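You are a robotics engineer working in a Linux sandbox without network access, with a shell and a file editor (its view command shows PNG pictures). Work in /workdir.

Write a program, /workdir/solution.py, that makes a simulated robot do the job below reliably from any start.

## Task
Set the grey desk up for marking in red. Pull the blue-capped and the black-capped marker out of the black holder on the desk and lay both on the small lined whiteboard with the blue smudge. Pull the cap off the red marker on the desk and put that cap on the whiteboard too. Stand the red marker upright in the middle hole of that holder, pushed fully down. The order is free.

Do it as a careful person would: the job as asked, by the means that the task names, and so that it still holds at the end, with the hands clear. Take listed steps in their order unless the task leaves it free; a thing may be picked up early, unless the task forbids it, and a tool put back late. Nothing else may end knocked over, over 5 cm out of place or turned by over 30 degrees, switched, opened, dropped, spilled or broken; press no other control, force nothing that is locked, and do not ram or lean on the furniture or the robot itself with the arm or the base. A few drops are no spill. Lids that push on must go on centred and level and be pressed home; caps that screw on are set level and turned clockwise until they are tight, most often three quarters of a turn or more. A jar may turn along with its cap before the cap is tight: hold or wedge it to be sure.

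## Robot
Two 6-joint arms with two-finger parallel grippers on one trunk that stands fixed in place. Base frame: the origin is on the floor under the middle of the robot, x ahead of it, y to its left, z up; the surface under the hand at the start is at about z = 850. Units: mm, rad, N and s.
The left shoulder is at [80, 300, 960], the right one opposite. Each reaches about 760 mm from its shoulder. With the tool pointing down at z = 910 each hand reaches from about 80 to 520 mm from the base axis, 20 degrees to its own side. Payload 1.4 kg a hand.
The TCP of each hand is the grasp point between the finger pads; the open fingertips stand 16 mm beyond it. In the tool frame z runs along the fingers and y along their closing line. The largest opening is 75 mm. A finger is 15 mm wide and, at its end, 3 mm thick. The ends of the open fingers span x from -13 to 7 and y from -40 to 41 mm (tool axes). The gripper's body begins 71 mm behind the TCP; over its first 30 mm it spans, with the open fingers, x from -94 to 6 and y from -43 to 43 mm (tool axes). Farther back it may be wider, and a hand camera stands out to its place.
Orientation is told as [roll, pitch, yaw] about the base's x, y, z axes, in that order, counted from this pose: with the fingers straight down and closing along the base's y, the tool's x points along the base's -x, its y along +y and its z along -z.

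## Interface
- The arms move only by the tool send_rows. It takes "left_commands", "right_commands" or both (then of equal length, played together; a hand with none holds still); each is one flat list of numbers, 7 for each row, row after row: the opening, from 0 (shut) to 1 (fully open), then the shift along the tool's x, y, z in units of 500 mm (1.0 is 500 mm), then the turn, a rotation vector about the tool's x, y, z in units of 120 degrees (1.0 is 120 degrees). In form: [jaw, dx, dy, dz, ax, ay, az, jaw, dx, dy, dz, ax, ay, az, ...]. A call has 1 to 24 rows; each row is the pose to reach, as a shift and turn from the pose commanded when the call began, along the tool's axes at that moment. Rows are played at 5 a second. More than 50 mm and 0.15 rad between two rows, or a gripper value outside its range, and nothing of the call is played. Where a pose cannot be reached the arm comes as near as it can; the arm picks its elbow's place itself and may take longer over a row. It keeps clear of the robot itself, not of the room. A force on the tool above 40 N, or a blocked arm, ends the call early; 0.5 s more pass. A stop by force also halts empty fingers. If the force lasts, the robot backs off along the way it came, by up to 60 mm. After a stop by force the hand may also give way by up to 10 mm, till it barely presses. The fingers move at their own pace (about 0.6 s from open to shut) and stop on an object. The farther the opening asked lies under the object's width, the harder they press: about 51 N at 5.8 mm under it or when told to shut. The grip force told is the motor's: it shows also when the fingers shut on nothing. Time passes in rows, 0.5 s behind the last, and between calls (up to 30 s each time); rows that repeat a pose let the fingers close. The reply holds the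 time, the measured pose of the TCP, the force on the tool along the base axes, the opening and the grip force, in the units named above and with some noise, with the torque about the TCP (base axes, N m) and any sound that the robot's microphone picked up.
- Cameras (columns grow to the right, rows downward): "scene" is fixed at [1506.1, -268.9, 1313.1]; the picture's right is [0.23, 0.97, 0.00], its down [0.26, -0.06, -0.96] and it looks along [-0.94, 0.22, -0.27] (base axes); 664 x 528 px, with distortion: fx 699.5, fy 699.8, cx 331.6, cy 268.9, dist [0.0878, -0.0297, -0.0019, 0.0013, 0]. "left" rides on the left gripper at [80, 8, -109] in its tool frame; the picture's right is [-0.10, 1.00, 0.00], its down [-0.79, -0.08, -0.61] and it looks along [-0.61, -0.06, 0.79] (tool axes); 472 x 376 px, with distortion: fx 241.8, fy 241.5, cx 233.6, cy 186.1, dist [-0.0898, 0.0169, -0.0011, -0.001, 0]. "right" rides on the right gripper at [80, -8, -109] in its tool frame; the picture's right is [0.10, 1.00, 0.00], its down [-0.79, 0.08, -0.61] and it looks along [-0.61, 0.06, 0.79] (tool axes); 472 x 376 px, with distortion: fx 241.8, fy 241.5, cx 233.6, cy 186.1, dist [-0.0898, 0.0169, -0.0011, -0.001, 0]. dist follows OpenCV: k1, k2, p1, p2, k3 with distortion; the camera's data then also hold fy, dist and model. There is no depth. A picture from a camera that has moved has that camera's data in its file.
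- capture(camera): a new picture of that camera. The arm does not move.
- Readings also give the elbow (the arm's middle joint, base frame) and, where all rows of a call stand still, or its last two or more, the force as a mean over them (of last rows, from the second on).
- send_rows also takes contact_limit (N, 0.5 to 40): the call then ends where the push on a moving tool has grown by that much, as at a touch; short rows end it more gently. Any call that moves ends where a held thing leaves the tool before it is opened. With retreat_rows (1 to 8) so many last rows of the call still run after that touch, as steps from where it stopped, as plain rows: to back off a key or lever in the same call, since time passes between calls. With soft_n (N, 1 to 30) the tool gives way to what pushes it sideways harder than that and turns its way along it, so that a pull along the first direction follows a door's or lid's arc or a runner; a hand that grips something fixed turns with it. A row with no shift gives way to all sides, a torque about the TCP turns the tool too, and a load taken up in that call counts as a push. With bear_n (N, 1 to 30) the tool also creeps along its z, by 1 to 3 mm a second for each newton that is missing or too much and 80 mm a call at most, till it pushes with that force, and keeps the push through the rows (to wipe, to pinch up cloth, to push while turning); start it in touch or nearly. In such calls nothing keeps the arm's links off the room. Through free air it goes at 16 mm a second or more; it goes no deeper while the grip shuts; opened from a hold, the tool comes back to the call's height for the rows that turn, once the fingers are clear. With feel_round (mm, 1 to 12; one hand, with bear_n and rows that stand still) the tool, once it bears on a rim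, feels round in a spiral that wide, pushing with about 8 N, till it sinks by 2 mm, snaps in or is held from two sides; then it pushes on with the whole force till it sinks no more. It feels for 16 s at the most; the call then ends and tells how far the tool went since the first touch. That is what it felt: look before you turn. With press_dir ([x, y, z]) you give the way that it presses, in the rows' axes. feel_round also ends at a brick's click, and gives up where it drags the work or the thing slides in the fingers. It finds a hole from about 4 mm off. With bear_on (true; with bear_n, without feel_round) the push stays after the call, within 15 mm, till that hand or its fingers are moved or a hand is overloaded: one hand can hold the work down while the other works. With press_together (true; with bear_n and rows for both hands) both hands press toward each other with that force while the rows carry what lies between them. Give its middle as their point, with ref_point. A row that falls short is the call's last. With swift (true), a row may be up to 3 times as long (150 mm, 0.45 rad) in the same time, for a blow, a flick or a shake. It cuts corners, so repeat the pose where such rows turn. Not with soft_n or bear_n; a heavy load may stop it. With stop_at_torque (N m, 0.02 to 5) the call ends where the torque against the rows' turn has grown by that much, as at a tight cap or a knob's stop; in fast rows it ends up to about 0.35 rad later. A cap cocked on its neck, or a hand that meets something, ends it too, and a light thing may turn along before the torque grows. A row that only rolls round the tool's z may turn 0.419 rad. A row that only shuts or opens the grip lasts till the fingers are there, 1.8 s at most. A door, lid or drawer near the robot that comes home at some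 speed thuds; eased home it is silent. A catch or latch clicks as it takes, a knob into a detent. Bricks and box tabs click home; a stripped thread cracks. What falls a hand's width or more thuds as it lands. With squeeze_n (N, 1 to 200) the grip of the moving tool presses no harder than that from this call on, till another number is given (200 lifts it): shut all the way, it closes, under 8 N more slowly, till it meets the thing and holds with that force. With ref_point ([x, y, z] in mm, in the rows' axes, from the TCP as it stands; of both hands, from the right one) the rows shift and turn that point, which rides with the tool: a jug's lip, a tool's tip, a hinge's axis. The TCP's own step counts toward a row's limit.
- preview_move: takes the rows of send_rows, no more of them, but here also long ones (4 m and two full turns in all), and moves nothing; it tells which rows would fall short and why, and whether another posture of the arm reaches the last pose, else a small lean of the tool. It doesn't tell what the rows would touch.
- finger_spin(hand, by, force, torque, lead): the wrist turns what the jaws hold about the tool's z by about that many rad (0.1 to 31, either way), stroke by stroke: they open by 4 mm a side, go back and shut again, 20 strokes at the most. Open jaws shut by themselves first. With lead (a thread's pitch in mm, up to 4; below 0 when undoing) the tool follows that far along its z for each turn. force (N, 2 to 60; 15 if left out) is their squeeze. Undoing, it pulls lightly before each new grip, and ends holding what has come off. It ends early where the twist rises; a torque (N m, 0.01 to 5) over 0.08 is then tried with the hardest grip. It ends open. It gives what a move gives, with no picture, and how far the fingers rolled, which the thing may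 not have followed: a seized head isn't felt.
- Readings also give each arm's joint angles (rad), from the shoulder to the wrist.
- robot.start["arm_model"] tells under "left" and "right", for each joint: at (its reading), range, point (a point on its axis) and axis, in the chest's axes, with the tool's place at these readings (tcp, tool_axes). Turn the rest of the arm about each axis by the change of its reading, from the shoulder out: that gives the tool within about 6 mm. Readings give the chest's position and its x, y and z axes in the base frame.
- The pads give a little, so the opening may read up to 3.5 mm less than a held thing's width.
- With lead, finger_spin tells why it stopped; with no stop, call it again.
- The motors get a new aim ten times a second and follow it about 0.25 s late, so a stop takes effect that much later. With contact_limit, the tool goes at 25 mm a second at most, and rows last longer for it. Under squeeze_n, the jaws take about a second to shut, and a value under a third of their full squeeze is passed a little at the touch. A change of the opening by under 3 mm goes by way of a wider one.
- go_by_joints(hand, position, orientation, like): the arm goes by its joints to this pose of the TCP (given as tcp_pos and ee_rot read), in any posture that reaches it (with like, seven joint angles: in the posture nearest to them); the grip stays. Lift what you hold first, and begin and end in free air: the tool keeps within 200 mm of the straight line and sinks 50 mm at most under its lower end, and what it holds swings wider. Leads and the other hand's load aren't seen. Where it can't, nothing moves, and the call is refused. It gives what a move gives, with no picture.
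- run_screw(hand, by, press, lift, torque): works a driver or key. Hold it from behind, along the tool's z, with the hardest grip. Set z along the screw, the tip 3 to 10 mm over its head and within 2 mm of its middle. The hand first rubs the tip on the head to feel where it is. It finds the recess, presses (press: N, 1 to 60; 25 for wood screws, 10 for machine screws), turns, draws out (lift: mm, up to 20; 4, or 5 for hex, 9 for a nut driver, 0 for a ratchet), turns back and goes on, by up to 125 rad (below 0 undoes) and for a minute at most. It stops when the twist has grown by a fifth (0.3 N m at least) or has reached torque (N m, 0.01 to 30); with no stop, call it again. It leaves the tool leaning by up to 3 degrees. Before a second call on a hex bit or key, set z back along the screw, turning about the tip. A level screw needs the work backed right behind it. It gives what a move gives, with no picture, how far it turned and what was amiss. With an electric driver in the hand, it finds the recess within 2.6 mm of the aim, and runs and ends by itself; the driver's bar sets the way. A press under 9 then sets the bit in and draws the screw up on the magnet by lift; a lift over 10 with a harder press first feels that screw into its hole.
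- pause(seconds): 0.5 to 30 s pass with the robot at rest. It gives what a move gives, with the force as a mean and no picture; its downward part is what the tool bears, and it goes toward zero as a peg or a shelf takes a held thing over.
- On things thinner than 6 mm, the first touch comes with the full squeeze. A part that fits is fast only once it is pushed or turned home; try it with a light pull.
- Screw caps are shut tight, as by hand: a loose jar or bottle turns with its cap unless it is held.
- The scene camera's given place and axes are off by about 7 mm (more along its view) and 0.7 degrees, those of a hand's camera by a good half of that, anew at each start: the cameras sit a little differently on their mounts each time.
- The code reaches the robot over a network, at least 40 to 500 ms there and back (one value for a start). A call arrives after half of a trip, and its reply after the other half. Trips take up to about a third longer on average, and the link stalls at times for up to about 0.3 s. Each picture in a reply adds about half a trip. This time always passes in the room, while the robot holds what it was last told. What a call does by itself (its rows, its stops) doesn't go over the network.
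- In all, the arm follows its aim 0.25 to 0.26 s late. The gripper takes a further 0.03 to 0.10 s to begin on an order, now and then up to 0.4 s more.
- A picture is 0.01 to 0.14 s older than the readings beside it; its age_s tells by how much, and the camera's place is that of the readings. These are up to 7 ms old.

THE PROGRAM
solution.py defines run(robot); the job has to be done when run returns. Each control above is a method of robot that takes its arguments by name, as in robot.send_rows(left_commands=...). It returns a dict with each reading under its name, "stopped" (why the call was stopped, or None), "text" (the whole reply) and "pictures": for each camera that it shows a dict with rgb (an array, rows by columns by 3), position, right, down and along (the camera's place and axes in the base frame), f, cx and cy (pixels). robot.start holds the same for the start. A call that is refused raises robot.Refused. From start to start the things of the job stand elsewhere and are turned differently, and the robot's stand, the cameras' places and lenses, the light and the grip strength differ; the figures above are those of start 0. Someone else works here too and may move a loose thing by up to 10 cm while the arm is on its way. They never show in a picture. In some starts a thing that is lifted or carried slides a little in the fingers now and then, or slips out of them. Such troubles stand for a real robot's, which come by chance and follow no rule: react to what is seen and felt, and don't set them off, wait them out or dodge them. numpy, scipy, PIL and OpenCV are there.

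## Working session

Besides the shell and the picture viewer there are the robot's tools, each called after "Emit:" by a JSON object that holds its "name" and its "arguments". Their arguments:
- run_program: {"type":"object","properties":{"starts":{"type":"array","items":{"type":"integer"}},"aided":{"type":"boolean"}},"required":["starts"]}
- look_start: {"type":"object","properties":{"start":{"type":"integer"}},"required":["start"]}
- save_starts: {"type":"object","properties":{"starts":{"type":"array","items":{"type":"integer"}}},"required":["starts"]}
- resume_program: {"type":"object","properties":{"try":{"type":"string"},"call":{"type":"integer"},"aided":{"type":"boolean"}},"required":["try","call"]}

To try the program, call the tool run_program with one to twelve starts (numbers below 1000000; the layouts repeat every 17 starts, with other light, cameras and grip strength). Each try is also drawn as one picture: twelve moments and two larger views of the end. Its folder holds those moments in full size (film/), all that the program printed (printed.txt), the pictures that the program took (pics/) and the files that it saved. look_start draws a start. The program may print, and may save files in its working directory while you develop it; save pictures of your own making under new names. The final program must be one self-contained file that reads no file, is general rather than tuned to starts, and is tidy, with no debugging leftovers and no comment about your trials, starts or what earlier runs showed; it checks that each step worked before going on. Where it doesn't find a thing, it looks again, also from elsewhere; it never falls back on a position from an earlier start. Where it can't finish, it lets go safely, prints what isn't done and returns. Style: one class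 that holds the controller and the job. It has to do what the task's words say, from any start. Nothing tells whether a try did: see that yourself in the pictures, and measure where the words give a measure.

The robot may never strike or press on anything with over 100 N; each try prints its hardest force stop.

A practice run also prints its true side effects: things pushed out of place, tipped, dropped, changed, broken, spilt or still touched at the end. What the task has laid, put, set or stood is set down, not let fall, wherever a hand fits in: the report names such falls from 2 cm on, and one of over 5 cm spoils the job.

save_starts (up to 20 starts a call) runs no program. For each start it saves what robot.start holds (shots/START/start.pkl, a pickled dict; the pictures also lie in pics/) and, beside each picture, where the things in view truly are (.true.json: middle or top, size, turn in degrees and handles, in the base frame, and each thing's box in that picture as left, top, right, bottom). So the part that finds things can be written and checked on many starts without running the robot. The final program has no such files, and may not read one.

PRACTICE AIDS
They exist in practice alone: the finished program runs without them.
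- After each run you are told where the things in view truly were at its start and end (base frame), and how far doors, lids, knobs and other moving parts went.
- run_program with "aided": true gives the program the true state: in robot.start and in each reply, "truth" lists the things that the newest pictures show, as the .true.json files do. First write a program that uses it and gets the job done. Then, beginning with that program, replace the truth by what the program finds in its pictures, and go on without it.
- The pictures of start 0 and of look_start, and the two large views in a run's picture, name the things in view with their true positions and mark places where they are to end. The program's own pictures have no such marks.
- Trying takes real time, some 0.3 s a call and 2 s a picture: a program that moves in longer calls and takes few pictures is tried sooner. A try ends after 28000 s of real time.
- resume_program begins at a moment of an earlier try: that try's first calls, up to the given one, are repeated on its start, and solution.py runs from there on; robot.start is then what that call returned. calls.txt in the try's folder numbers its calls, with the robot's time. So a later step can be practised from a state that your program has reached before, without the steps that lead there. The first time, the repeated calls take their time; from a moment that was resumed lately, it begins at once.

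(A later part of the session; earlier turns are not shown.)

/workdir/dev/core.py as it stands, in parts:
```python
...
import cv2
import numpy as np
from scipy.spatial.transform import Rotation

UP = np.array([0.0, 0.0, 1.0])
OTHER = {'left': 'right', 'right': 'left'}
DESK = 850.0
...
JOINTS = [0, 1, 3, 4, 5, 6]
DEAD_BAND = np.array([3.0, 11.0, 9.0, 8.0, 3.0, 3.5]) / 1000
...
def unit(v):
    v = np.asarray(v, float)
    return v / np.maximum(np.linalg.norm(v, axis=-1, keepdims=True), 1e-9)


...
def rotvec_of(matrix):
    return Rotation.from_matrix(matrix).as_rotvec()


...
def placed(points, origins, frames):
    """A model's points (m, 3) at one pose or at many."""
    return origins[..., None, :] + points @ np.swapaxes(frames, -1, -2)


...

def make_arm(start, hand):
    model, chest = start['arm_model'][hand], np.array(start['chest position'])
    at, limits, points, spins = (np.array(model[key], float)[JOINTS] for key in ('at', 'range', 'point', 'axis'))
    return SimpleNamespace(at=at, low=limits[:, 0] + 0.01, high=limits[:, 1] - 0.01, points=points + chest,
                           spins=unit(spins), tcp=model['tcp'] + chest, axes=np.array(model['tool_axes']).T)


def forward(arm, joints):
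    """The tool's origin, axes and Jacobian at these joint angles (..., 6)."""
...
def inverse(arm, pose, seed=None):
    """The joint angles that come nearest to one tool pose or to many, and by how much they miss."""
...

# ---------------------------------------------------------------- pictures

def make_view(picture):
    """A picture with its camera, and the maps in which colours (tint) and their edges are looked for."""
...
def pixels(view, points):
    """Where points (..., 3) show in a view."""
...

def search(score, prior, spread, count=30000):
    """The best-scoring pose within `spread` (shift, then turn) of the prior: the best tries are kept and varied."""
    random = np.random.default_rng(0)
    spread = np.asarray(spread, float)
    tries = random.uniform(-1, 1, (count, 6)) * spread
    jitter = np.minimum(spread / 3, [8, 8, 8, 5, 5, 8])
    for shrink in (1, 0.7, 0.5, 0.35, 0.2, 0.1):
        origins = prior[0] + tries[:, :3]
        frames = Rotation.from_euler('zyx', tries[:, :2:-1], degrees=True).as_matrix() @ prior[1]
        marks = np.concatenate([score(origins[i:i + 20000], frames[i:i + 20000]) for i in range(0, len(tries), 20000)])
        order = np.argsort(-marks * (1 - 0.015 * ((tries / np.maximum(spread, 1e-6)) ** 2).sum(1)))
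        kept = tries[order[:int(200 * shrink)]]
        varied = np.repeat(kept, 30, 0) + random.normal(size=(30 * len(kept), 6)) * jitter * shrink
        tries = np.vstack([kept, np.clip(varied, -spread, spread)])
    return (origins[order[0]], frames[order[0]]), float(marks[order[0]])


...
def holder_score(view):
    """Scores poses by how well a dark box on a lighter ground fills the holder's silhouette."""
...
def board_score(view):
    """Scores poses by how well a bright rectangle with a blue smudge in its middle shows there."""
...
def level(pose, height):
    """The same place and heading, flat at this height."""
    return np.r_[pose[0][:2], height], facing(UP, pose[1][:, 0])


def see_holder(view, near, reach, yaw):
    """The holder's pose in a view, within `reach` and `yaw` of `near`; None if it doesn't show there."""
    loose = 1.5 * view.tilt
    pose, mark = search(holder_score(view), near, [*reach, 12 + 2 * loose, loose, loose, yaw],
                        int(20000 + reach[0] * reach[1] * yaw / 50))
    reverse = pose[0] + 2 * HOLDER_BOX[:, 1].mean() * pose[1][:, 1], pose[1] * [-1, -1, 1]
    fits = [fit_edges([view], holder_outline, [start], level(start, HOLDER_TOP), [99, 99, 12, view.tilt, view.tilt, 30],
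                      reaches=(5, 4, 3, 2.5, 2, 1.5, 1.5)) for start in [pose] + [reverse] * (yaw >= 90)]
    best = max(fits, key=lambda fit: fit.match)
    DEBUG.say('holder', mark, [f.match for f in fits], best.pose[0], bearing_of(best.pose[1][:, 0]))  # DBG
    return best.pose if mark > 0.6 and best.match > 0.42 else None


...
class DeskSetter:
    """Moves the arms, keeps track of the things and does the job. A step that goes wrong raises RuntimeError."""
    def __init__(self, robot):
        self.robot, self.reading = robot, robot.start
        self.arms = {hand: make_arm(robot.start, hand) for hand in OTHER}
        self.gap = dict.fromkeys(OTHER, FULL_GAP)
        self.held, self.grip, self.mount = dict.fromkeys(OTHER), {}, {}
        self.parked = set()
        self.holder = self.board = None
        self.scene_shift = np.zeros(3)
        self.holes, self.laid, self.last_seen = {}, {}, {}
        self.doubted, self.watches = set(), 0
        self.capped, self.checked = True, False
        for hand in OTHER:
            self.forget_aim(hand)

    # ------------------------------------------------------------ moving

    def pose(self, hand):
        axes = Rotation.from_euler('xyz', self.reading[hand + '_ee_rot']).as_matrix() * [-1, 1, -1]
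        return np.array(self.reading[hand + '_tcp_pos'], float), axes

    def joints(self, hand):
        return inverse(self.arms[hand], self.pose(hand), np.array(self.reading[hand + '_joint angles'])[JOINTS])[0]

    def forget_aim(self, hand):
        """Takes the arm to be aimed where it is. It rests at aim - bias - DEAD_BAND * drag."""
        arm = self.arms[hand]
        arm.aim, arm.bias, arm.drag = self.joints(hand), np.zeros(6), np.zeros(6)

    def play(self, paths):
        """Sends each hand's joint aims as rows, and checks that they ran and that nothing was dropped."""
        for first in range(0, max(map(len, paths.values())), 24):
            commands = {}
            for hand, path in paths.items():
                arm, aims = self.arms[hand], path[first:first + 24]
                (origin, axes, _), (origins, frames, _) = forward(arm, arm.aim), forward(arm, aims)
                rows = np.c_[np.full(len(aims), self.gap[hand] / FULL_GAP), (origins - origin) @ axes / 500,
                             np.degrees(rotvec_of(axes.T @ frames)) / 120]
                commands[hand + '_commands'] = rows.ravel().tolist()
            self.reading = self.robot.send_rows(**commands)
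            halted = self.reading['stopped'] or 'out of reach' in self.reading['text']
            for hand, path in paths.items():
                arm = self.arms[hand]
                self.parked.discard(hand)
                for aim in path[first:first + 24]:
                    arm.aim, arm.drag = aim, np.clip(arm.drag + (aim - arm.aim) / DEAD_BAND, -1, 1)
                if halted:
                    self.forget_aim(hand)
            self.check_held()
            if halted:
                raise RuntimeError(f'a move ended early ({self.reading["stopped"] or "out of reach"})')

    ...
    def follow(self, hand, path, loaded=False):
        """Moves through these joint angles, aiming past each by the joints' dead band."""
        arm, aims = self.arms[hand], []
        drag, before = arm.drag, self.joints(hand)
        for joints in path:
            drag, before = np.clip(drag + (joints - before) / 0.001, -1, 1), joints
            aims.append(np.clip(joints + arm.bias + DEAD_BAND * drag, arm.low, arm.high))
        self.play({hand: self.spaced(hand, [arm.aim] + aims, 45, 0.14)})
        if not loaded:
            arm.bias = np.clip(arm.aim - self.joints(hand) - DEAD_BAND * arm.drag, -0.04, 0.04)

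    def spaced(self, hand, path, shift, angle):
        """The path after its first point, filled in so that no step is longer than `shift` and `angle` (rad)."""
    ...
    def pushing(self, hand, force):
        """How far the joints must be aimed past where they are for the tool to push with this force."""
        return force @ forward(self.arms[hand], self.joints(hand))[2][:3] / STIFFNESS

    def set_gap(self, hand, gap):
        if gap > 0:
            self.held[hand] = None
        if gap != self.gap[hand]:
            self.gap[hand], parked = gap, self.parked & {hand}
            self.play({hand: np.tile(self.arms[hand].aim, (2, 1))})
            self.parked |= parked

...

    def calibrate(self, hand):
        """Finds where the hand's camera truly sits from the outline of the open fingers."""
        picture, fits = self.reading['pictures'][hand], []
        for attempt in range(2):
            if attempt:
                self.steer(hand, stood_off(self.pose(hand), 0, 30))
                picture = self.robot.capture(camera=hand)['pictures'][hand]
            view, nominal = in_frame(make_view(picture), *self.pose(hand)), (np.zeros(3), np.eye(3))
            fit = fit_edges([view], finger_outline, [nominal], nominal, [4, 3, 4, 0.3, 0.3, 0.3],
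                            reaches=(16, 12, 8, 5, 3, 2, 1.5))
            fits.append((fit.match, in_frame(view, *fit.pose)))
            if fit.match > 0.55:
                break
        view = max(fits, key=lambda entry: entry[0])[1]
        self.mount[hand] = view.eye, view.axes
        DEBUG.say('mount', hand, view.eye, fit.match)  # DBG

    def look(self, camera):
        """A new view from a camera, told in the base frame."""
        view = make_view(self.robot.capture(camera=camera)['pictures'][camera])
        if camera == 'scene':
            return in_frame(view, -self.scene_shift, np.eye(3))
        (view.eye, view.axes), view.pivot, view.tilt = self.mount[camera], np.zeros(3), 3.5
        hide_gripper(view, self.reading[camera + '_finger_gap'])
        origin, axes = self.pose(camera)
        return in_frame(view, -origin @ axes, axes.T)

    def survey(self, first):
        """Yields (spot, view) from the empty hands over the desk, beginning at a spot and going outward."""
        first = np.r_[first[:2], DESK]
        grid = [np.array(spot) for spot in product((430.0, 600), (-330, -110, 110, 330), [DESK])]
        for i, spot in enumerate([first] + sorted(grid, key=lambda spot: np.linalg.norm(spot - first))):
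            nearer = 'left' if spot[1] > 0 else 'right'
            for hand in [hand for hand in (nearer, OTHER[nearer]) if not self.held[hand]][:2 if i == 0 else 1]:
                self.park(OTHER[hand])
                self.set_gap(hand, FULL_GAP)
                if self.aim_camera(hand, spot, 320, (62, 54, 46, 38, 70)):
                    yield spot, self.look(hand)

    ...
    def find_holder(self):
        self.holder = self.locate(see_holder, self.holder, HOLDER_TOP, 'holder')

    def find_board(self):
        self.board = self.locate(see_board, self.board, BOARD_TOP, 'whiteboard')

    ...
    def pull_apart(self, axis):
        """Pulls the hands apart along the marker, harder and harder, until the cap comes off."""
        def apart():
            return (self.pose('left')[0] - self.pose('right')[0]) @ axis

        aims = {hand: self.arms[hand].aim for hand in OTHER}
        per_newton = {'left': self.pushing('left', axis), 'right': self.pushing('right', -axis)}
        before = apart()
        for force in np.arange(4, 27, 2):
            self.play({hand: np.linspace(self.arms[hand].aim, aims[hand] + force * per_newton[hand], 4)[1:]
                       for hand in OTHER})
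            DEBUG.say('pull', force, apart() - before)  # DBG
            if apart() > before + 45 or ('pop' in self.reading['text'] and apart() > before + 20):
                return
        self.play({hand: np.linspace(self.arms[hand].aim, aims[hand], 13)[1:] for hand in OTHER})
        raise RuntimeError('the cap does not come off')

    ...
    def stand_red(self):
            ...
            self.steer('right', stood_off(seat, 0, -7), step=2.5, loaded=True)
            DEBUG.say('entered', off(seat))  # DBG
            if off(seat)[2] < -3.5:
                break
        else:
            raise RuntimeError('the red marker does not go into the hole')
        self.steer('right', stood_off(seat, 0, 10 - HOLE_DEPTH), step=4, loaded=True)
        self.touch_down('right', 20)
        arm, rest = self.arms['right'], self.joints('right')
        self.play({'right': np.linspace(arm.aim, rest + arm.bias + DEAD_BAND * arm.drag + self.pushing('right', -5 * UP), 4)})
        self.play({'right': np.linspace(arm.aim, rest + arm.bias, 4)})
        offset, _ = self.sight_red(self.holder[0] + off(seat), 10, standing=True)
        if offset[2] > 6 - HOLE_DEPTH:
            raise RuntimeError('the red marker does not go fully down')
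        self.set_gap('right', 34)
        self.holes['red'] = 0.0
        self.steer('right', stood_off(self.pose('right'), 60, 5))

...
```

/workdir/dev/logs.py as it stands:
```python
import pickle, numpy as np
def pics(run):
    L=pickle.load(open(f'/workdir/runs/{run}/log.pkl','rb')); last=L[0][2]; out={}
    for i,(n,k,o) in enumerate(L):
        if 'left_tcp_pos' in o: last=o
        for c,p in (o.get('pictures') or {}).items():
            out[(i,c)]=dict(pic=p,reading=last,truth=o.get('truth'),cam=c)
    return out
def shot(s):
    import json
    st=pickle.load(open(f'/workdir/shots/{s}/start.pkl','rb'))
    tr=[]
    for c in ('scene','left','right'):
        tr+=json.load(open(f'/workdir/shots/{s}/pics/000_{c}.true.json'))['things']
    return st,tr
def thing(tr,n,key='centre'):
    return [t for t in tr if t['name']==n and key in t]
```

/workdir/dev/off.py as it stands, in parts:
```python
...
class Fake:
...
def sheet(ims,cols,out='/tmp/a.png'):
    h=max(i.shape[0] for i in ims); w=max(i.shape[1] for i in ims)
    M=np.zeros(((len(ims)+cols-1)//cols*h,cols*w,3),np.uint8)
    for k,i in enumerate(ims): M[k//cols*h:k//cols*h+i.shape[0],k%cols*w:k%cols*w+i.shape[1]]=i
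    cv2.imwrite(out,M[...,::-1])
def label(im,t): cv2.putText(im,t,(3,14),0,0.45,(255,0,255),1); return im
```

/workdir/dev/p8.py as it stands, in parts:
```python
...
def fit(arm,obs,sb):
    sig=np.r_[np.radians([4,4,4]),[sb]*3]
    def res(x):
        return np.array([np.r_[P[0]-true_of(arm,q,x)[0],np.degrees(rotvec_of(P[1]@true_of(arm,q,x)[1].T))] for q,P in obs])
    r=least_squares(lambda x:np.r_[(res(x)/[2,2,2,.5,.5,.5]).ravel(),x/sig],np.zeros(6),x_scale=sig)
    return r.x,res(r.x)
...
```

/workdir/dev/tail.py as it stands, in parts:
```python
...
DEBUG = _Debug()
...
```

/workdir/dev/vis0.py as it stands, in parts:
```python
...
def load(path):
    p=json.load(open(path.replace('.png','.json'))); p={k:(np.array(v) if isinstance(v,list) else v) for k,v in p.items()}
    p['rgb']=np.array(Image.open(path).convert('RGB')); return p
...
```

```bash
cd /workdir/dev; for f in off.py replay.py sh.py p4.py p7.py p8.py; do echo "## $f"; cat $f; done; ls /tmp/w 2>/dev/null; ls ../runs | tail -20
```

```text
## off.py
import sys, pickle, json, numpy as np, importlib.util, cv2
src=open('/workdir/dev/core.py').read()+open('/workdir/dev/tail.py').read()
exec(compile(src,'/workdir/solution.py','exec'))
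from logs import *
class Fake:
    Refused=type('Refused',(Exception,),{}); replay=True
    def __init__(s,st): s.start=st
def setup(s):
    st,tr=shot(s); D=DeskSetter(Fake(st))
    h=np.array(thing(tr,'desk marker holder')[0]['centre'])
    D.holder=(np.array([h[0],h[1]-11.5,HOLDER_TOP]),np.eye(3))
    b=thing(tr,'lap whiteboard')[0]; D.board=(np.r_[b['centre'][:2],BOARD_TOP],facing(UP,direction(b['yaw'])))
    for hd in OTHER: D.mount[hd]=(np.array([80,8*(1 if hd=='left' else -1),-109.]),np.eye(3))
    return D,tr
def sheet(ims,cols,out='/tmp/a.png'):
    h=max(i.shape[0] for i in ims); w=max(i.shape[1] for i in ims)
    M=np.zeros(((len(ims)+cols-1)//cols*h,cols*w,3),np.uint8)
    for k,i in enumerate(ims): M[k//cols*h:k//cols*h+i.shape[0],k%cols*w:k%cols*w+i.shape[1]]=i
    cv2.imwrite(out,M[...,::-1])
def label(im,t): cv2.putText(im,t,(3,14),0,0.45,(255,0,255),1); return im
## replay.py
"""replay.py RUN [first last]: runs core.py on a try's log and draws the fits of these calls"""
from off import *
import off
import glob
run=sorted(glob.glob('/workdir/runs/*_start%s'%sys.argv[1]))[-1]
L=pickle.load(open(run+'/log.pkl','rb'))
want=[int(a) for a in sys.argv[2].split(',')] if len(sys.argv)>2 else []
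S=float(sys.argv[3]) if len(sys.argv)>3 else 2
ims=[]
def draw(n,views,outline,poses,seen,match):
    if n not in want: return
    for v,e,p in list(zip(views,seen,poses))[-2:]:
        im=cv2.resize((255*(v.rgb/255.)**.7).astype(np.uint8),None,fx=S,fy=S,interpolation=cv2.INTER_CUBIC)
        uv=pixels(v,placed(e.points,*p))
        for u,w in zip(uv,e.strength): cv2.circle(im,tuple(np.int32(np.round((u+.5)*S-.5))),1,(0,255,0) if w>.3 else (255,0,255),-1)
        c=np.clip((np.median(uv,0)*S).astype(int),[300,280],[im.shape[1]-300,im.shape[0]-280])
        ims.append(label(np.ascontiguousarray(im[max(c[1]-280,0):c[1]+280,max(c[0]-300,0):c[0]+300]),'%d %.2f'%(n,match)))
DEBUG.draw=draw
class Replay(Fake):
    i=0
    def __getattr__(s,name):
        def call(**k):
            s.i+=1
            if s.i>=len(L) or L[s.i][0]!=name or (name=='capture' and L[s.i][1]!=k) or (want and s.i>max(want)): raise KeyboardInterrupt
            return L[s.i][2]
        return call
try: DeskSetter(off._Proxy(Replay(L[0][2]))).run()
except KeyboardInterrupt: print('ended at',DEBUG.n)
if ims: sheet(ims,3)
## sh.py
"""sh.py START calls [scale] [cols]: shows the pictures of these calls"""
import sys,glob,pickle,cv2,numpy as np
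a=sys.argv[1]; run=sorted(glob.glob('/workdir/runs/*_start%s'%a))[-1] if '_' not in a else '/workdir/runs/'+a
L=pickle.load(open(run+'/log.pkl','rb')); S=float(sys.argv[3]) if len(sys.argv)>3 else 1; cols=int(sys.argv[4]) if len(sys.argv)>4 else 3
ims=[]
for n in map(int,sys.argv[2].split(',')):
    for c,p in L[n][2]['pictures'].items():
        im=cv2.resize(p['rgb'],(int(472*S),int(376*S)),interpolation=cv2.INTER_AREA if S<1.4 else cv2.INTER_CUBIC); cv2.putText(im,'%d %s'%(n,c),(3,14),0,0.5,(255,0,255),1); ims.append(im)
h,w=ims[0].shape[:2]; M=np.zeros(((len(ims)+cols-1)//cols*h,cols*w,3),np.uint8)
for k,i in enumerate(ims): M[k//cols*h:k//cols*h+h,k%cols*w:k%cols*w+w]=i
cv2.imwrite('/tmp/a.png',M[...,::-1])
## p4.py
"""true errors of the hands from views of the holder"""
from off import *
import glob
DEBUG.say=lambda *a:None
def views(run):
    L=pickle.load(open(run+'/log.pkl','rb')); D=DeskSetter(Fake(L[0][2])); 
    for h in OTHER: D.calibrate(h)
    tr={}
    for n,(name,k,o) in enumerate(L):
        for t in o.get('truth') or []:
            if 'centre' in t: tr[t['name']]=t
        if 'left_tcp_pos' in o: D.reading=o
        if name=='capture':
            D.robot.capture=lambda camera:o
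            yield n,k['camera'],D.look(k['camera']),dict(tr),D
def true_holder(tr):
    t=tr['desk marker holder']; ax=facing(UP,direction(t['yaw']+90)); return np.r_[t['centre'][:2],912]+ax@[0,-11.5,0],ax
if __name__=='__main__':
  for run in sorted(glob.glob('/workdir/runs/01[12]_*'))[int(sys.argv[1])::2]:
    print(run); c=0; last=None
    for n,cam,v,tr,D in views(run):
        if cam=='scene': continue
        H=true_holder(tr); uv=pixels(v,H[0]+np.array([[0,0,-60.],[0,0,0]]))
        if not((uv>40).all() and (uv[:,0]<430).all() and (uv[:,1]<230).all()) or v.eye[2]<980: continue
        if last is not None and np.linalg.norm(v.eye-last)<30: continue
        last=v.eye; v.tilt=6
        p=see_holder(v,H,(45,45),14)
        if p is None: print('  ',n,cam,'none'); continue
        sk=p[1]@H[1].T; T=D.pose(cam)
        true_tcp=H[0]+sk.T@(T[0]-p[0])
        print('  ',n,cam,'tcp',T[0].round(),'q',D.joints(cam),'skew',np.degrees(rotvec_of(sk)).round(1),'read-true',(T[0]-true_tcp).round(1))
## p7.py
from p5 import *
def fit(arm,obs,sig,st,sb):
    x=np.zeros(12); sig=np.r_[np.radians(sig),[st]*3,[sb]*3]+1e-6
    def res(x):
        R=[]
        for q,P in obs:
            o,a,_=forward(arm,q+x[:6]); R.append(np.r_[P[0]-o-a@x[6:9]-x[9:],np.degrees(rotvec_of(P[1]@a.T))])
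        return np.array(R)
    from scipy.optimize import least_squares
    r=least_squares(lambda x:np.r_[(res(x)/[2,2,2,.5,.5,.5]).ravel(),x/sig],x,x_scale=sig)
    return r.x,res(r.x)
for sig,st,sb in (([.4,.4,.4,5,5,5],0,0),([.4,.4,.4,5,5,5],8,0),([.4,.4,.4,5,5,5],0,8)):
  print(sig,st,sb); All=[]
  for f in sorted(glob.glob('/tmp/w/obs_*')):
    for hand,(arm,obs,meta) in pickle.load(open(f,'rb')).items():
        if not obs: continue
        x,R=fit(arm,obs,sig,st,sb); All.append(R)
        print('  ',f[-12:-4],hand,len(obs),'d',np.degrees(x[:6]).round(1),(x[6:9]+x[9:]).round(1),'rms',np.sqrt((R**2).mean(0)).round(1))
  print(np.sqrt((np.vstack(All)**2).mean(0)))
## p8.py
from p5 import *
import re
from scipy.optimize import least_squares
def true_of(arm,q,x):
    d=np.r_[0,0,0,x[:3]]; o,a,_=forward(arm,q+d); return o-(forward(arm,arm.at+d)[0]-arm.tcp)+x[3:6],a
def fit(arm,obs,sb):
    sig=np.r_[np.radians([4,4,4]),[sb]*3]
    def res(x):
        return np.array([np.r_[P[0]-true_of(arm,q,x)[0],np.degrees(rotvec_of(P[1]@true_of(arm,q,x)[1].T))] for q,P in obs])
    r=least_squares(lambda x:np.r_[(res(x)/[2,2,2,.5,.5,.5]).ravel(),x/sig],np.zeros(6),x_scale=sig)
    return r.x,res(r.x)
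if __name__=='__main__':
  All=[]
  for f in sorted(glob.glob('/tmp/w/obs_*')):
    run='/workdir/runs/'+f.split('obs_')[1][:-4]; L=pickle.load(open(run+'/log.pkl','rb')); txt=open(run+'/printed.txt').read()
    for hand,(arm,obs,meta) in pickle.load(open(f,'rb')).items():
        x,R=fit(arm,obs,10); All.append(R)
        print(f[-12:-4],hand,len(obs),'d',np.degrees(x[:3]).round(1),x[3:].round(1),'rms',np.sqrt((R**2).mean(0)).round(1))
        for m in re.finditer(r'\[(\d+)\] close_in (blue|black) \S+ \S+ \[(.*?)\] \[.*?\] skew \[(.*?)\]\n\[\d+\] steer (\w+).*\n(?:\[\d+\] steer.*\n)*(\s+T|Could not .*missed)',txt):
            if m[5]!=hand: continue
            n=int(m[1]); D=DeskSetter(Fake(L[0][2])); D.reading=L[n-1][2]; T=D.pose(hand); p=np.array(m[3].split(),float); sk=turn(np.radians(np.array(m[4].split(),float)))
            loc=(sk@(p-T[0]))@T[1]; o,a=true_of(arm,D.joints(hand),x)
            tr=[t for k in L[:n] for t in k[2].get('truth') or [] if t['name']==m[2]+' marker'][-1]
            print('       ',n,m[2],'read-true',(p-tr['centre']-[0,0,5]).round(1),'model-true',(o+a@loc-tr['centre']-[0,0,5]).round(1),'skew est',m[4],'model',np.degrees(rotvec_of(T[1]@a.T)).round(1),m[6][:5])
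  print(np.sqrt((np.vstack(All)**2).mean(0)))
obs_011_start4.pkl
obs_012_start100.pkl
obs_012_start101.pkl
obs_012_start102.pkl
obs_012_start103.pkl
obs_012_start104.pkl
obs_012_start105.pkl
obs_012_start98.pkl
obs_012_start99.pkl
002_start4
003_start4
004_start4
005_start4
006_start4
007_start4
010_start4
011_start4
012_start100
012_start101
012_start102
012_start103
012_start104
012_start105
012_start98
012_start99
```

```bash
cd /workdir/dev; cp core.py core_v2.py; python3 - <<'E'
import re
s=open('core.py').read()
def rep(a,b,n=1):
    global s
    assert s.count(a)==n,(a,s.count(a))
    s=s.replace(a,b)
rep('''import numpy as np
from scipy.spatial''','''import numpy as np
from scipy.optimize import least_squares
from scipy.spatial''')
rep('''def make_arm(start, hand):
    model, chest = start['arm_model'][hand], np.array(start['chest position'])
    at, limits, points, spins = (np.array(model[key], float)[JOINTS] for key in ('at', 'range', 'point', 'axis'))
    return SimpleNamespace(at=at, low=limits[:, 0] + 0.01, high=limits[:, 1] - 0.01, points=points + chest,
                           spins=unit(spins), tcp=model['tcp'] + chest, axes=np.array(model['tool_axes']).T)
''','''def make_arm(start, hand, wrist=(0.0, 0.0, 0.0)):
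    """An arm whose last three joints stand `wrist` (rad) past their readings, with the TCP as read at the start."""
    model, chest = start['arm_model'][hand], np.array(start['chest position'])
    at, limits, points, spins = (np.array(model[key], float)[JOINTS] for key in ('at', 'range', 'point', 'axis'))
    past = np.r_[0, 0, 0, wrist]
    arm = SimpleNamespace(at=at - past, low=limits[:, 0] - np.minimum(past, 0), high=limits[:, 1] - np.maximum(past, 0),
                          points=points + chest, spins=unit(spins), tcp=model['tcp'] + chest,
                          axes=np.array(model['tool_axes']).T)
    shift = arm.tcp - forward(arm, at)[0]
    arm.points, arm.tcp = arm.points + shift, arm.tcp + shift
    return arm
''')
rep('''# ---------------------------------------------------------------- pictures
''','''def fit_wrist(start, hand, sightings):
    """The wrist's offsets and the scene's shift that best explain what a hand's camera saw.

    A sighting holds the joint angles, a thing's pose in the tool frame and its level pose by the scene camera.
    """
    def misses(unknown):
        arm, parts = make_arm(start, hand, np.radians(unknown[:3])), [unknown / [4, 4, 4, 12, 12]]
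        for joints, seen, known in sightings:
            origin, axes, _ = forward(arm, joints)
            parts += [(origin + axes @ seen[0] - known[0] - np.r_[unknown[3:], 0]) / 5,
                      np.degrees(rotvec_of(axes @ seen[1] @ known[1].T)) / [0.8, 0.8, 1.2]]
        return np.concatenate(parts)

    best = least_squares(misses, np.zeros(5), loss='soft_l1', f_scale=1.5).x
    DEBUG.say('wrist', hand, best, 'misses', misses(best)[5:])  # DBG
    return np.radians(best[:3]), np.r_[best[3:], 0]


# ---------------------------------------------------------------- pictures
''')
rep('''def search(score, prior, spread, count=30000):
    """The best-scoring pose within `spread` (shift, then turn) of the prior: the best tries are kept and varied."""
    random = np.random.default_rng(0)
''','''def search(score, prior, spread, count=30000, pivot=None):
    """The best-scoring pose within `spread` (shift, then turn) of the prior: the best tries are kept and varied.

    With `pivot`, the turns about x and y go about that point.
    """
    random = np.random.default_rng(0)
    lever = np.zeros(3) if pivot is None else prior[0] - pivot
''')
rep('''        origins = prior[0] + tries[:, :3]
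''','''        origins = prior[0] + tries[:, :3] + np.cross(np.radians(tries[:, 3:]) * [1, 1, 0], lever)
''')
rep('''    loose = 1.5 * view.tilt
    pose, mark = search(holder_score(view), near, [*reach, 12 + 2 * loose, loose, loose, yaw],
                        int(20000 + reach[0] * reach[1] * yaw / 50))
''','''    pose, mark = search_level(holder_score, view, near, reach, yaw)
''')
rep('''    loose = 1.5 * view.tilt
    pose, mark = search(board_score(view), near, [*reach, 12 + 2 * loose, loose, loose, yaw],
                        int(20000 + reach[0] * reach[1] * yaw / 50))
''','''    pose, mark = search_level(board_score, view, near, reach, yaw)
''')
rep('''def see_holder(view''','''def search_level(score_of, view, near, reach, yaw):
    """Searches for a thing that stands level on the desk, in a view that may be tilted."""
    loose = 1.8 * view.tilt
    return search(score_of(view), near, [*reach, 10 + 1.5 * loose, loose, loose, yaw + loose],
                  int(10000 * (1 + view.tilt) + reach[0] * reach[1] * yaw / 50), view.pivot)


def see_holder(view''')
rep('''        self.arms = {hand: make_arm(robot.start, hand) for hand in OTHER}
''','''        self.motors = {hand: make_arm(robot.start, hand) for hand in OTHER}
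        self.arms, self.tilt = dict(self.motors), dict.fromkeys(OTHER, 4.5)
''')
rep('''        for hand in OTHER:
            self.forget_aim(hand)

    # ------------------------------------------------------------ moving

    def pose(self, hand):
        axes = Rotation.from_euler('xyz', self.reading[hand + '_ee_rot']).as_matrix() * [-1, 1, -1]
        return np.array(self.reading[hand + '_tcp_pos'], float), axes

    def joints(self, hand):
        return inverse(self.arms[hand], self.pose(hand), np.array(self.reading[hand + '_joint angles'])[JOINTS])[0]

    def forget_aim(self, hand):
        """Takes the arm to be aimed where it is. It rests at aim - bias - DEAD_BAND * drag."""
        arm = self.arms[hand]
        arm.aim, arm.bias, arm.drag = self.joints(hand), np.zeros(6), np.zeros(6)
''','''        self.take_reading(robot.start)
        for hand in OTHER:
            self.forget_aim(hand)

    # ------------------------------------------------------------ moving

    def take_reading(self, reading):
        """Notes a reading, and the joint angles that give its tool poses."""
        self.reading, self.joints = reading, {}
        for hand, motors in self.motors.items():
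            axes = Rotation.from_euler('xyz', reading[hand + '_ee_rot']).as_matrix() * [-1, 1, -1]
            self.joints[hand], _ = inverse(motors, (np.array(reading[hand + '_tcp_pos'], float), axes),
                                           np.array(reading[hand + '_joint angles'])[JOINTS])

    def pose(self, hand):
        return forward(self.arms[hand], self.joints[hand])[:2]

    def forget_aim(self, hand):
        """Takes the motors to be aimed where they are. They rest at aim - bias - DEAD_BAND * drag."""
        motors = self.motors[hand]
        motors.aim, motors.bias, motors.drag = self.joints[hand], np.zeros(6), np.zeros(6)
''')
rep('''        self.robot, self.reading = robot, robot.start
''','''        self.robot = robot
''')
rep('''                arm, aims = self.arms[hand], path[first:first + 24]
                (origin, axes, _), (origins, frames, _) = forward(arm, arm.aim), forward(arm, aims)
''','''                motors, aims = self.motors[hand], path[first:first + 24]
                (origin, axes, _), (origins, frames, _) = forward(motors, motors.aim), forward(motors, aims)
''')
rep('''            self.reading = self.robot.send_rows(**commands)
''','''            self.take_reading(self.robot.send_rows(**commands))
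''')
rep('''                arm = self.arms[hand]
                self.parked.discard(hand)
                for aim in path[first:first + 24]:
                    arm.aim, arm.drag = aim, np.clip(arm.drag + (aim - arm.aim) / DEAD_BAND, -1, 1)
''','''                motors = self.motors[hand]
                self.parked.discard(hand)
                for aim in path[first:first + 24]:
                    motors.aim, motors.drag = aim, np.clip(motors.drag + (aim - motors.aim) / DEAD_BAND, -1, 1)
''')
rep('''        arm, aims = self.arms[hand], []
        drag, before = arm.drag, self.joints(hand)
        for joints in path:
            drag, before = np.clip(drag + (joints - before) / 0.001, -1, 1), joints
            aims.append(np.clip(joints + arm.bias + DEAD_BAND * drag, arm.low, arm.high))
        self.play({hand: self.spaced(hand, [arm.aim] + aims, 45, 0.14)})
        if not loaded:
            arm.bias = np.clip(arm.aim - self.joints(hand) - DEAD_BAND * arm.drag, -0.04, 0.04)
''','''        arm, motors, aims = self.arms[hand], self.motors[hand], []
        drag, before = motors.drag, self.joints[hand]
        for joints in path:
            drag, before = np.clip(drag + (joints - before) / 0.001, -1, 1), joints
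            aims.append(np.clip(joints + motors.bias + DEAD_BAND * drag, arm.low + 0.01, arm.high - 0.01))
        self.play({hand: self.spaced(hand, [motors.aim] + aims, 45, 0.14)})
        if not loaded:
            motors.bias = np.clip(motors.aim - self.joints[hand] - DEAD_BAND * motors.drag, -0.04, 0.04)
''')
rep("np.tile(self.arms[hand].aim, (2, 1))","np.tile(self.motors[hand].aim, (2, 1))")
rep("aims = {hand: self.arms[hand].aim for hand in OTHER}","aims = {hand: self.motors[hand].aim for hand in OTHER}")
rep("np.linspace(self.arms[hand].aim, aims[hand]","np.linspace(self.motors[hand].aim, aims[hand]",2)
rep('''        arm, rest = self.arms['right'], self.joints('right')
        self.play({'right': np.linspace(arm.aim, rest + arm.bias + DEAD_BAND * arm.drag + self.pushing('right', -5 * UP), 4)})
        self.play({'right': np.linspace(arm.aim, rest + arm.bias, 4)})
''','''        motors = self.motors['right']
        rest = self.joints['right'] + motors.bias
        for aim in (rest + DEAD_BAND * motors.drag + self.pushing('right', -5 * UP), rest):
            self.play({'right': np.linspace(motors.aim, aim, 4)})
''')
s=s.replace('self.joints(hand)','self.joints[hand]')
rep("    def calibrate(self, hand):","    def calibrate_camera(self, hand):")
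rep('''        DEBUG.say('mount', hand, view.eye, fit.match)  # DBG
''','''        DEBUG.say('mount', hand, view.eye, fit.match)  # DBG

    def calibrate_wrist(self, hand):
        """Finds how far the wrist is off its readings from how the holder and the whiteboard show to its camera."""
        sightings = []
        for _, view in islice(self.survey(np.r_[(self.holder[0] + self.board[0])[:2] / 2, DESK], [hand]), 4):
            scene, (origin, axes) = self.look('scene'), self.pose(hand)
            for see, known in ((see_holder, self.holder), (see_board, self.board)):
                reference, seen = see(scene, known, (25, 25), 8), see(view, known, (40, 40), 4)
                if reference and seen:
                    sightings.append((self.joints[hand], ((seen[0] - origin) @ axes, axes.T @ seen[1]),
                                      level(reference, known[0][2])))
            if len(sightings) > 1:
                break
        if sightings:
            wrist, shift = fit_wrist(self.robot.start, hand, sightings)
            self.arms[hand], self.tilt[hand] = make_arm(self.robot.start, hand, wrist), 1.5
            self.scene_shift += shift
''')
rep("self.mount[camera], np.zeros(3), 3.5","self.mount[camera], np.zeros(3), self.tilt[camera]")
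rep('''    def survey(self, first):
        """Yields (spot, view) from the empty hands over the desk, beginning at a spot and going outward."""
        first = np.r_[first[:2], DESK]
        grid = [np.array(spot) for spot in product((430.0, 600), (-330, -110, 110, 330), [DESK])]
        for i, spot in enumerate([first] + sorted(grid, key=lambda spot: np.linalg.norm(spot - first))):
            nearer = 'left' if spot[1] > 0 else 'right'
            for hand in [hand for hand in (nearer, OTHER[nearer]) if not self.held[hand]][:2 if i == 0 else 1]:
''','''    def survey(self, first, hands=tuple(OTHER)):
        """Yields (spot, view) from the empty hands over the desk, beginning at a spot and going outward."""
        grid = [np.array(spot) for spot in product((430.0, 600), (-330, -110, 110, 330), [DESK])]
        for i, spot in enumerate([first] + sorted(grid, key=lambda spot: np.linalg.norm(spot - first))):
            nearer = 'left' if spot[1] > 0 else 'right'
            free = [hand for hand in (nearer, OTHER[nearer]) if hand in hands and not self.held[hand]]
            for hand in free[:2 if i == 0 else 1]:
''')
open('core.py','w').write(s)
E
cat > p9.py <<'E'
"""single-view wrist calibration on logged views, against the global fit"""
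from off import *
import glob
import p8
say=DEBUG.say; DEBUG.say=lambda *a:None
for f in sorted(glob.glob('/tmp/w/obs_*'))[int(sys.argv[1])::2]:
    run='/workdir/runs/'+f.split('obs_')[1][:-4]; L=pickle.load(open(run+'/log.pkl','rb'))
    G={hand:np.degrees(p8.fit(arm,obs,10)[0][:3]) for hand,(arm,obs,meta) in pickle.load(open(f,'rb')).items()}
    D=DeskSetter(Fake(L[0][2]))
    D.robot.capture=lambda camera:L[0][2]
    for h in OTHER: D.calibrate_camera(h)
    D.survey=lambda *a:iter([])
    D.find_holder(); D.find_board(); print(run[-8:],{h:g.round(1) for h,g in G.items()},'holder',D.holder[0])
    cnt={h:0 for h in OTHER}
    for n,(name,k,o) in enumerate(L):
        if 'left_tcp_pos' in o: D.take_reading(o)
        if name!='capture': continue
        cam=k['camera']; D.robot.capture=lambda camera:o
        if cam=='scene':
            scn=o; continue
        if D.reading[cam+'_finger_gap']<70 or cnt[cam]>=3: continue
        view=D.look(cam); origin,axes=D.pose(cam)
        uv=pixels(view,np.array([D.holder[0],D.board[0]]))
        if not((uv>0).all() and (uv[:,0]<472).all() and (uv[:,1]<376).all()): continue
        cnt[cam]+=1
        D.robot.capture=lambda camera:scn
        try: D.find_holder(); D.find_board()
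        except RuntimeError: pass
        S=[]; names=''
        for see,known in ((see_holder,D.holder),(see_board,D.board)):
            seen=see(view,known,(40,40),4)
            if seen: S.append((D.joints[cam],((seen[0]-origin)@axes,axes.T@seen[1]),known)); names+=see.__name__[4]
        out=[]
        for sub in [S]+([[x] for x in S] if len(S)>1 else []):
            if sub: w,sh=fit_wrist(L[0][2],cam,sub); out.append((np.degrees(w)-G[cam]).round(1))
        print('  ',n,cam,origin.round(),'dip %d'%np.degrees(np.arcsin(-axes[2,2])),names,*out)
E
(python3 p9.py 0 > /tmp/o0.txt 2>&1 &  python3 p9.py 1 > /tmp/o1.txt 2>&1; wait); cat /tmp/o0.txt /tmp/o1.txt
```

```text
1_start4 {'left': array([ 0.5, -1.5, -0.9]), 'right': array([-2.8, -0.8,  2.2])} holder [590.76 -69.23 912.  ]
   63 right [ 443. -125. 1016.] dip 63 hb [0.2 1.4 1.1] [1.  4.4 2.4] [ 0.2 -0.2 -0.4]
   140 left [ 391.  190. 1032.] dip 71 hb [-0.2 -0.2  0.2] [-0.1 -0.3 -0. ] [-0.2 -0.   0.5]
start101 {'left': array([-1.6, -0.3,  1.2]), 'right': array([-1.4, -0.1, -0.1])} holder [610.5  -37.06 912.  ]
   70 right [ 439.  -76. 1020.] dip 63 hb [ 0.2 -0.3 -0.5] [ 0.  -0.6 -0.7] [ 0.4  0.1 -0. ]
   147 left [ 398.  250. 1037.] dip 71 hb [-0.1 -0.1  0.4] [ 0.  -0.2  0.3] [-0.2 -0.1  0.2]
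start103 {'left': array([-1.1,  0.6,  1.4]), 'right': array([1.9, 0.3, 0.7])} holder [ 597.47 -128.77  912.  ]
   71 right [ 460. -152. 1030.] dip 70 hb [-0.5  0.6 -0.3] [ 0.4 -0.   0.4] [-2.9  3.2  1.5]
   147 left [ 400.  111. 1032.] dip 71 hb [ 0.2 -0.3 -0.6] [ 0.3 -0.2 -0.5] [ 0.2 -0.5 -0.8]
start105 {'left': array([-1.4,  1. ,  2.1]), 'right': array([-3.4,  0.7,  2.4])} holder [527.3 -78.8 912. ]
   63 right [ 410. -111. 1030.] dip 71 hb [ 0.6 -0.5 -0.6] [ 0.5 -1.1 -0.9] [ 0.8 -0.5 -0.9]
   148 left [ 357.  214. 1036.] dip 70 hb [-0.1 -0.1  0.2] [ 0.  -0.5 -0.2] [-0.1  0.   0.1]
_start99 {'left': array([-6.4,  2.8,  4.2]), 'right': array([-0.5,  0.9,  0. ])} holder [651.82 -71.14 912.  ]
   17 right [ 490. -101. 1018.] dip 63 hb [ 0.1 -0.2  0. ] [-0.1 -0.5 -0. ] [ 0.3 -0.1  0.4]
   26 right [ 489.  -99. 1017.] dip 63 hb [ 0.1 -0.2 -0.1] [-0.2 -0.3 -0.1] [ 0.3 -0.3  0. ]
   41 right [ 490. -101. 1016.] dip 62 hb [ 0.1 -0.4 -0.2] [-0.3 -0.6 -0.1] [ 0.3 -0.3 -0.1]
   66 left [ 501.  146. 1015.] dip 63 hb [ 1.6 -2.5 -1.2] [ 0.2 -0.2 -0.7] [ 3.9 -3.5 -0.9]
start100 {'left': array([ 1.1, -2. , -2.7]), 'right': array([ 2.7, -1.7,  3.3])} holder [543.05 -71.12 912.  ]
   63 right [ 404. -112. 1025.] dip 71 hb [ 0.3 -0.1  0.1] [ 0.2 -0.4 -0.4] [0.3 0.2 0.2]
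   140 left [ 321.  143. 1028.] dip 71 hb [-0.3 -0.  -0.1] [ 0.3 -0.1  0.2] [-2.8  0.9 -1. ]
start102 {'left': array([ 4.4,  0.3, -3. ]), 'right': array([ 1.2, -3.6,  2.7])} holder [603.8  -88.47 912.  ]
   17 right [ 438. -121. 1021.] dip 62 b [0.8 0.1 0. ]
   24 right [ 500. -132. 1022.] dip 63 hb [0.9 0.1 0.6] [ 0.4  0.4 -0. ] [ 1.6 -0.6 -0.1]
   64 right [ 437. -118. 1020.] dip 63 hb [ 0.1  0.  -0.2] [-0.9 -0.2 -0.9] [0.8 0.  0.1]
   268 left [ 367.  208. 1030.] dip 70 hb [-1.7 -1.3  1.8] [-3.  -0.4  5.5] [-0.2 -0.4  0.5]
start104 {'left': array([-3.2, -1.4,  1.1]), 'right': array([-2. , -2.6,  1.5])} holder [554.58 -87.64 912.  ]
   68 right [ 413. -115. 1029.] dip 71 hb [0.4 2.5 0.9] [1.2 6.2 1.7] [0.6 0.9 0.6]
   145 left [ 373.  254. 1029.] dip 70 hb [0.1 0.1 0.7] [ 0.1 -0.   0.5] [ 0.1 -0.   0.2]
Traceback (most recent call last):
  File "/workdir/dev/p9.py", line 13, in <module>
    D.find_holder(); D.find_board(); print(run[-8:],{h:g.round(1) for h,g in G.items()},'holder',D.holder[0])
    ~~~~~~~~~~~~~^^
  File "/workdir/solution.py", line 818, in find_holder
    return None
      ^^^^^^^^^
  File "/workdir/solution.py", line 813, in locate
    self.last_seen[thing] = fit.pose[0]
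RuntimeError: the holder was not found
```

```bash
cd /workdir/dev; cat > p10.py <<'E'
from off import *
L=pickle.load(open('/workdir/runs/012_start98/log.pkl','rb'))
ims=[]
def draw(n,views,outline,poses,seen,match):
    for v,e,p in list(zip(views,seen,poses))[-2:]:
        S=4
        im=cv2.resize((255*(v.rgb/255.)**.7).astype(np.uint8),None,fx=S,fy=S,interpolation=cv2.INTER_CUBIC)
        uv=pixels(v,placed(e.points,*p))
        for u,w in zip(uv,e.strength): cv2.circle(im,tuple(np.int32(np.round((u+.5)*S-.5))),1,(0,255,0) if w>.3 else (255,0,255),-1)
        c=np.clip((np.median(uv,0)*S).astype(int),[300,280],[im.shape[1]-300,im.shape[0]-280])
        ims.append(label(np.ascontiguousarray(im[max(c[1]-280,0):c[1]+280,max(c[0]-300,0):c[0]+300]),'%d %.2f'%(n,match)))
DEBUG.draw=draw
v=make_view(L[0][2]['pictures']['scene'])
see_holder(v,(np.array([520.,0,912]),np.eye(3)),(250,430),90)
print([t for t in L[0][2]['truth'] if 'holder' in t['name']])
sheet(ims+[v.rgb],3)
E
python3 p10.py; cat p2.py
```

```text
[0] holder 0.83 [0.15 0.18] [321.63  21.03 942.26] -109.64
[{'name': 'desk marker holder second hole', 'top': [550.0, -31.0, 882.0], 'size': [14.0, 14.0], 'yaw': -90.0}, {'name': 'desk marker holder', 'centre': [550.0, -20.0, 881.0], 'size': [132.0, 60.0, 62.0], 'yaw': -90.0, 'tilt': 0, 'foot_top_z': [850.0, 912.0]}]
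from off import *
import time
DEBUG.say=lambda *a:None
for s in range(int(sys.argv[1]),57,2):
    D,tr=setup(s); st=D.robot.start
    v=make_view(st['pictures']['scene']); t=time.time()
    h=see_holder(v,(np.array([520.,0,HOLDER_TOP]),np.eye(3)),(250,430),90); t1=time.time()-t
    b=see_board(v,(np.array([520.,0,BOARD_TOP]),np.eye(3)),(250,430),90)
    if h is None: print(s,'no holder'); continue
    out=[]
    for th in ('blue','black'):
        sc=marker_score(v,th,['barrel','cap'])
        out.append(np.array([search(sc,D.in_hole(y,h),[4,4,5,4,4,0],2000)[1] for y in (-HOLE_PITCH,0,HOLE_PITCH)]))
    print(s,h[0]-D.holder[0],bearing_of(h[1][:,0]).round(1),'board',b and b[0]-D.board[0],*out,round(t1,1))
```

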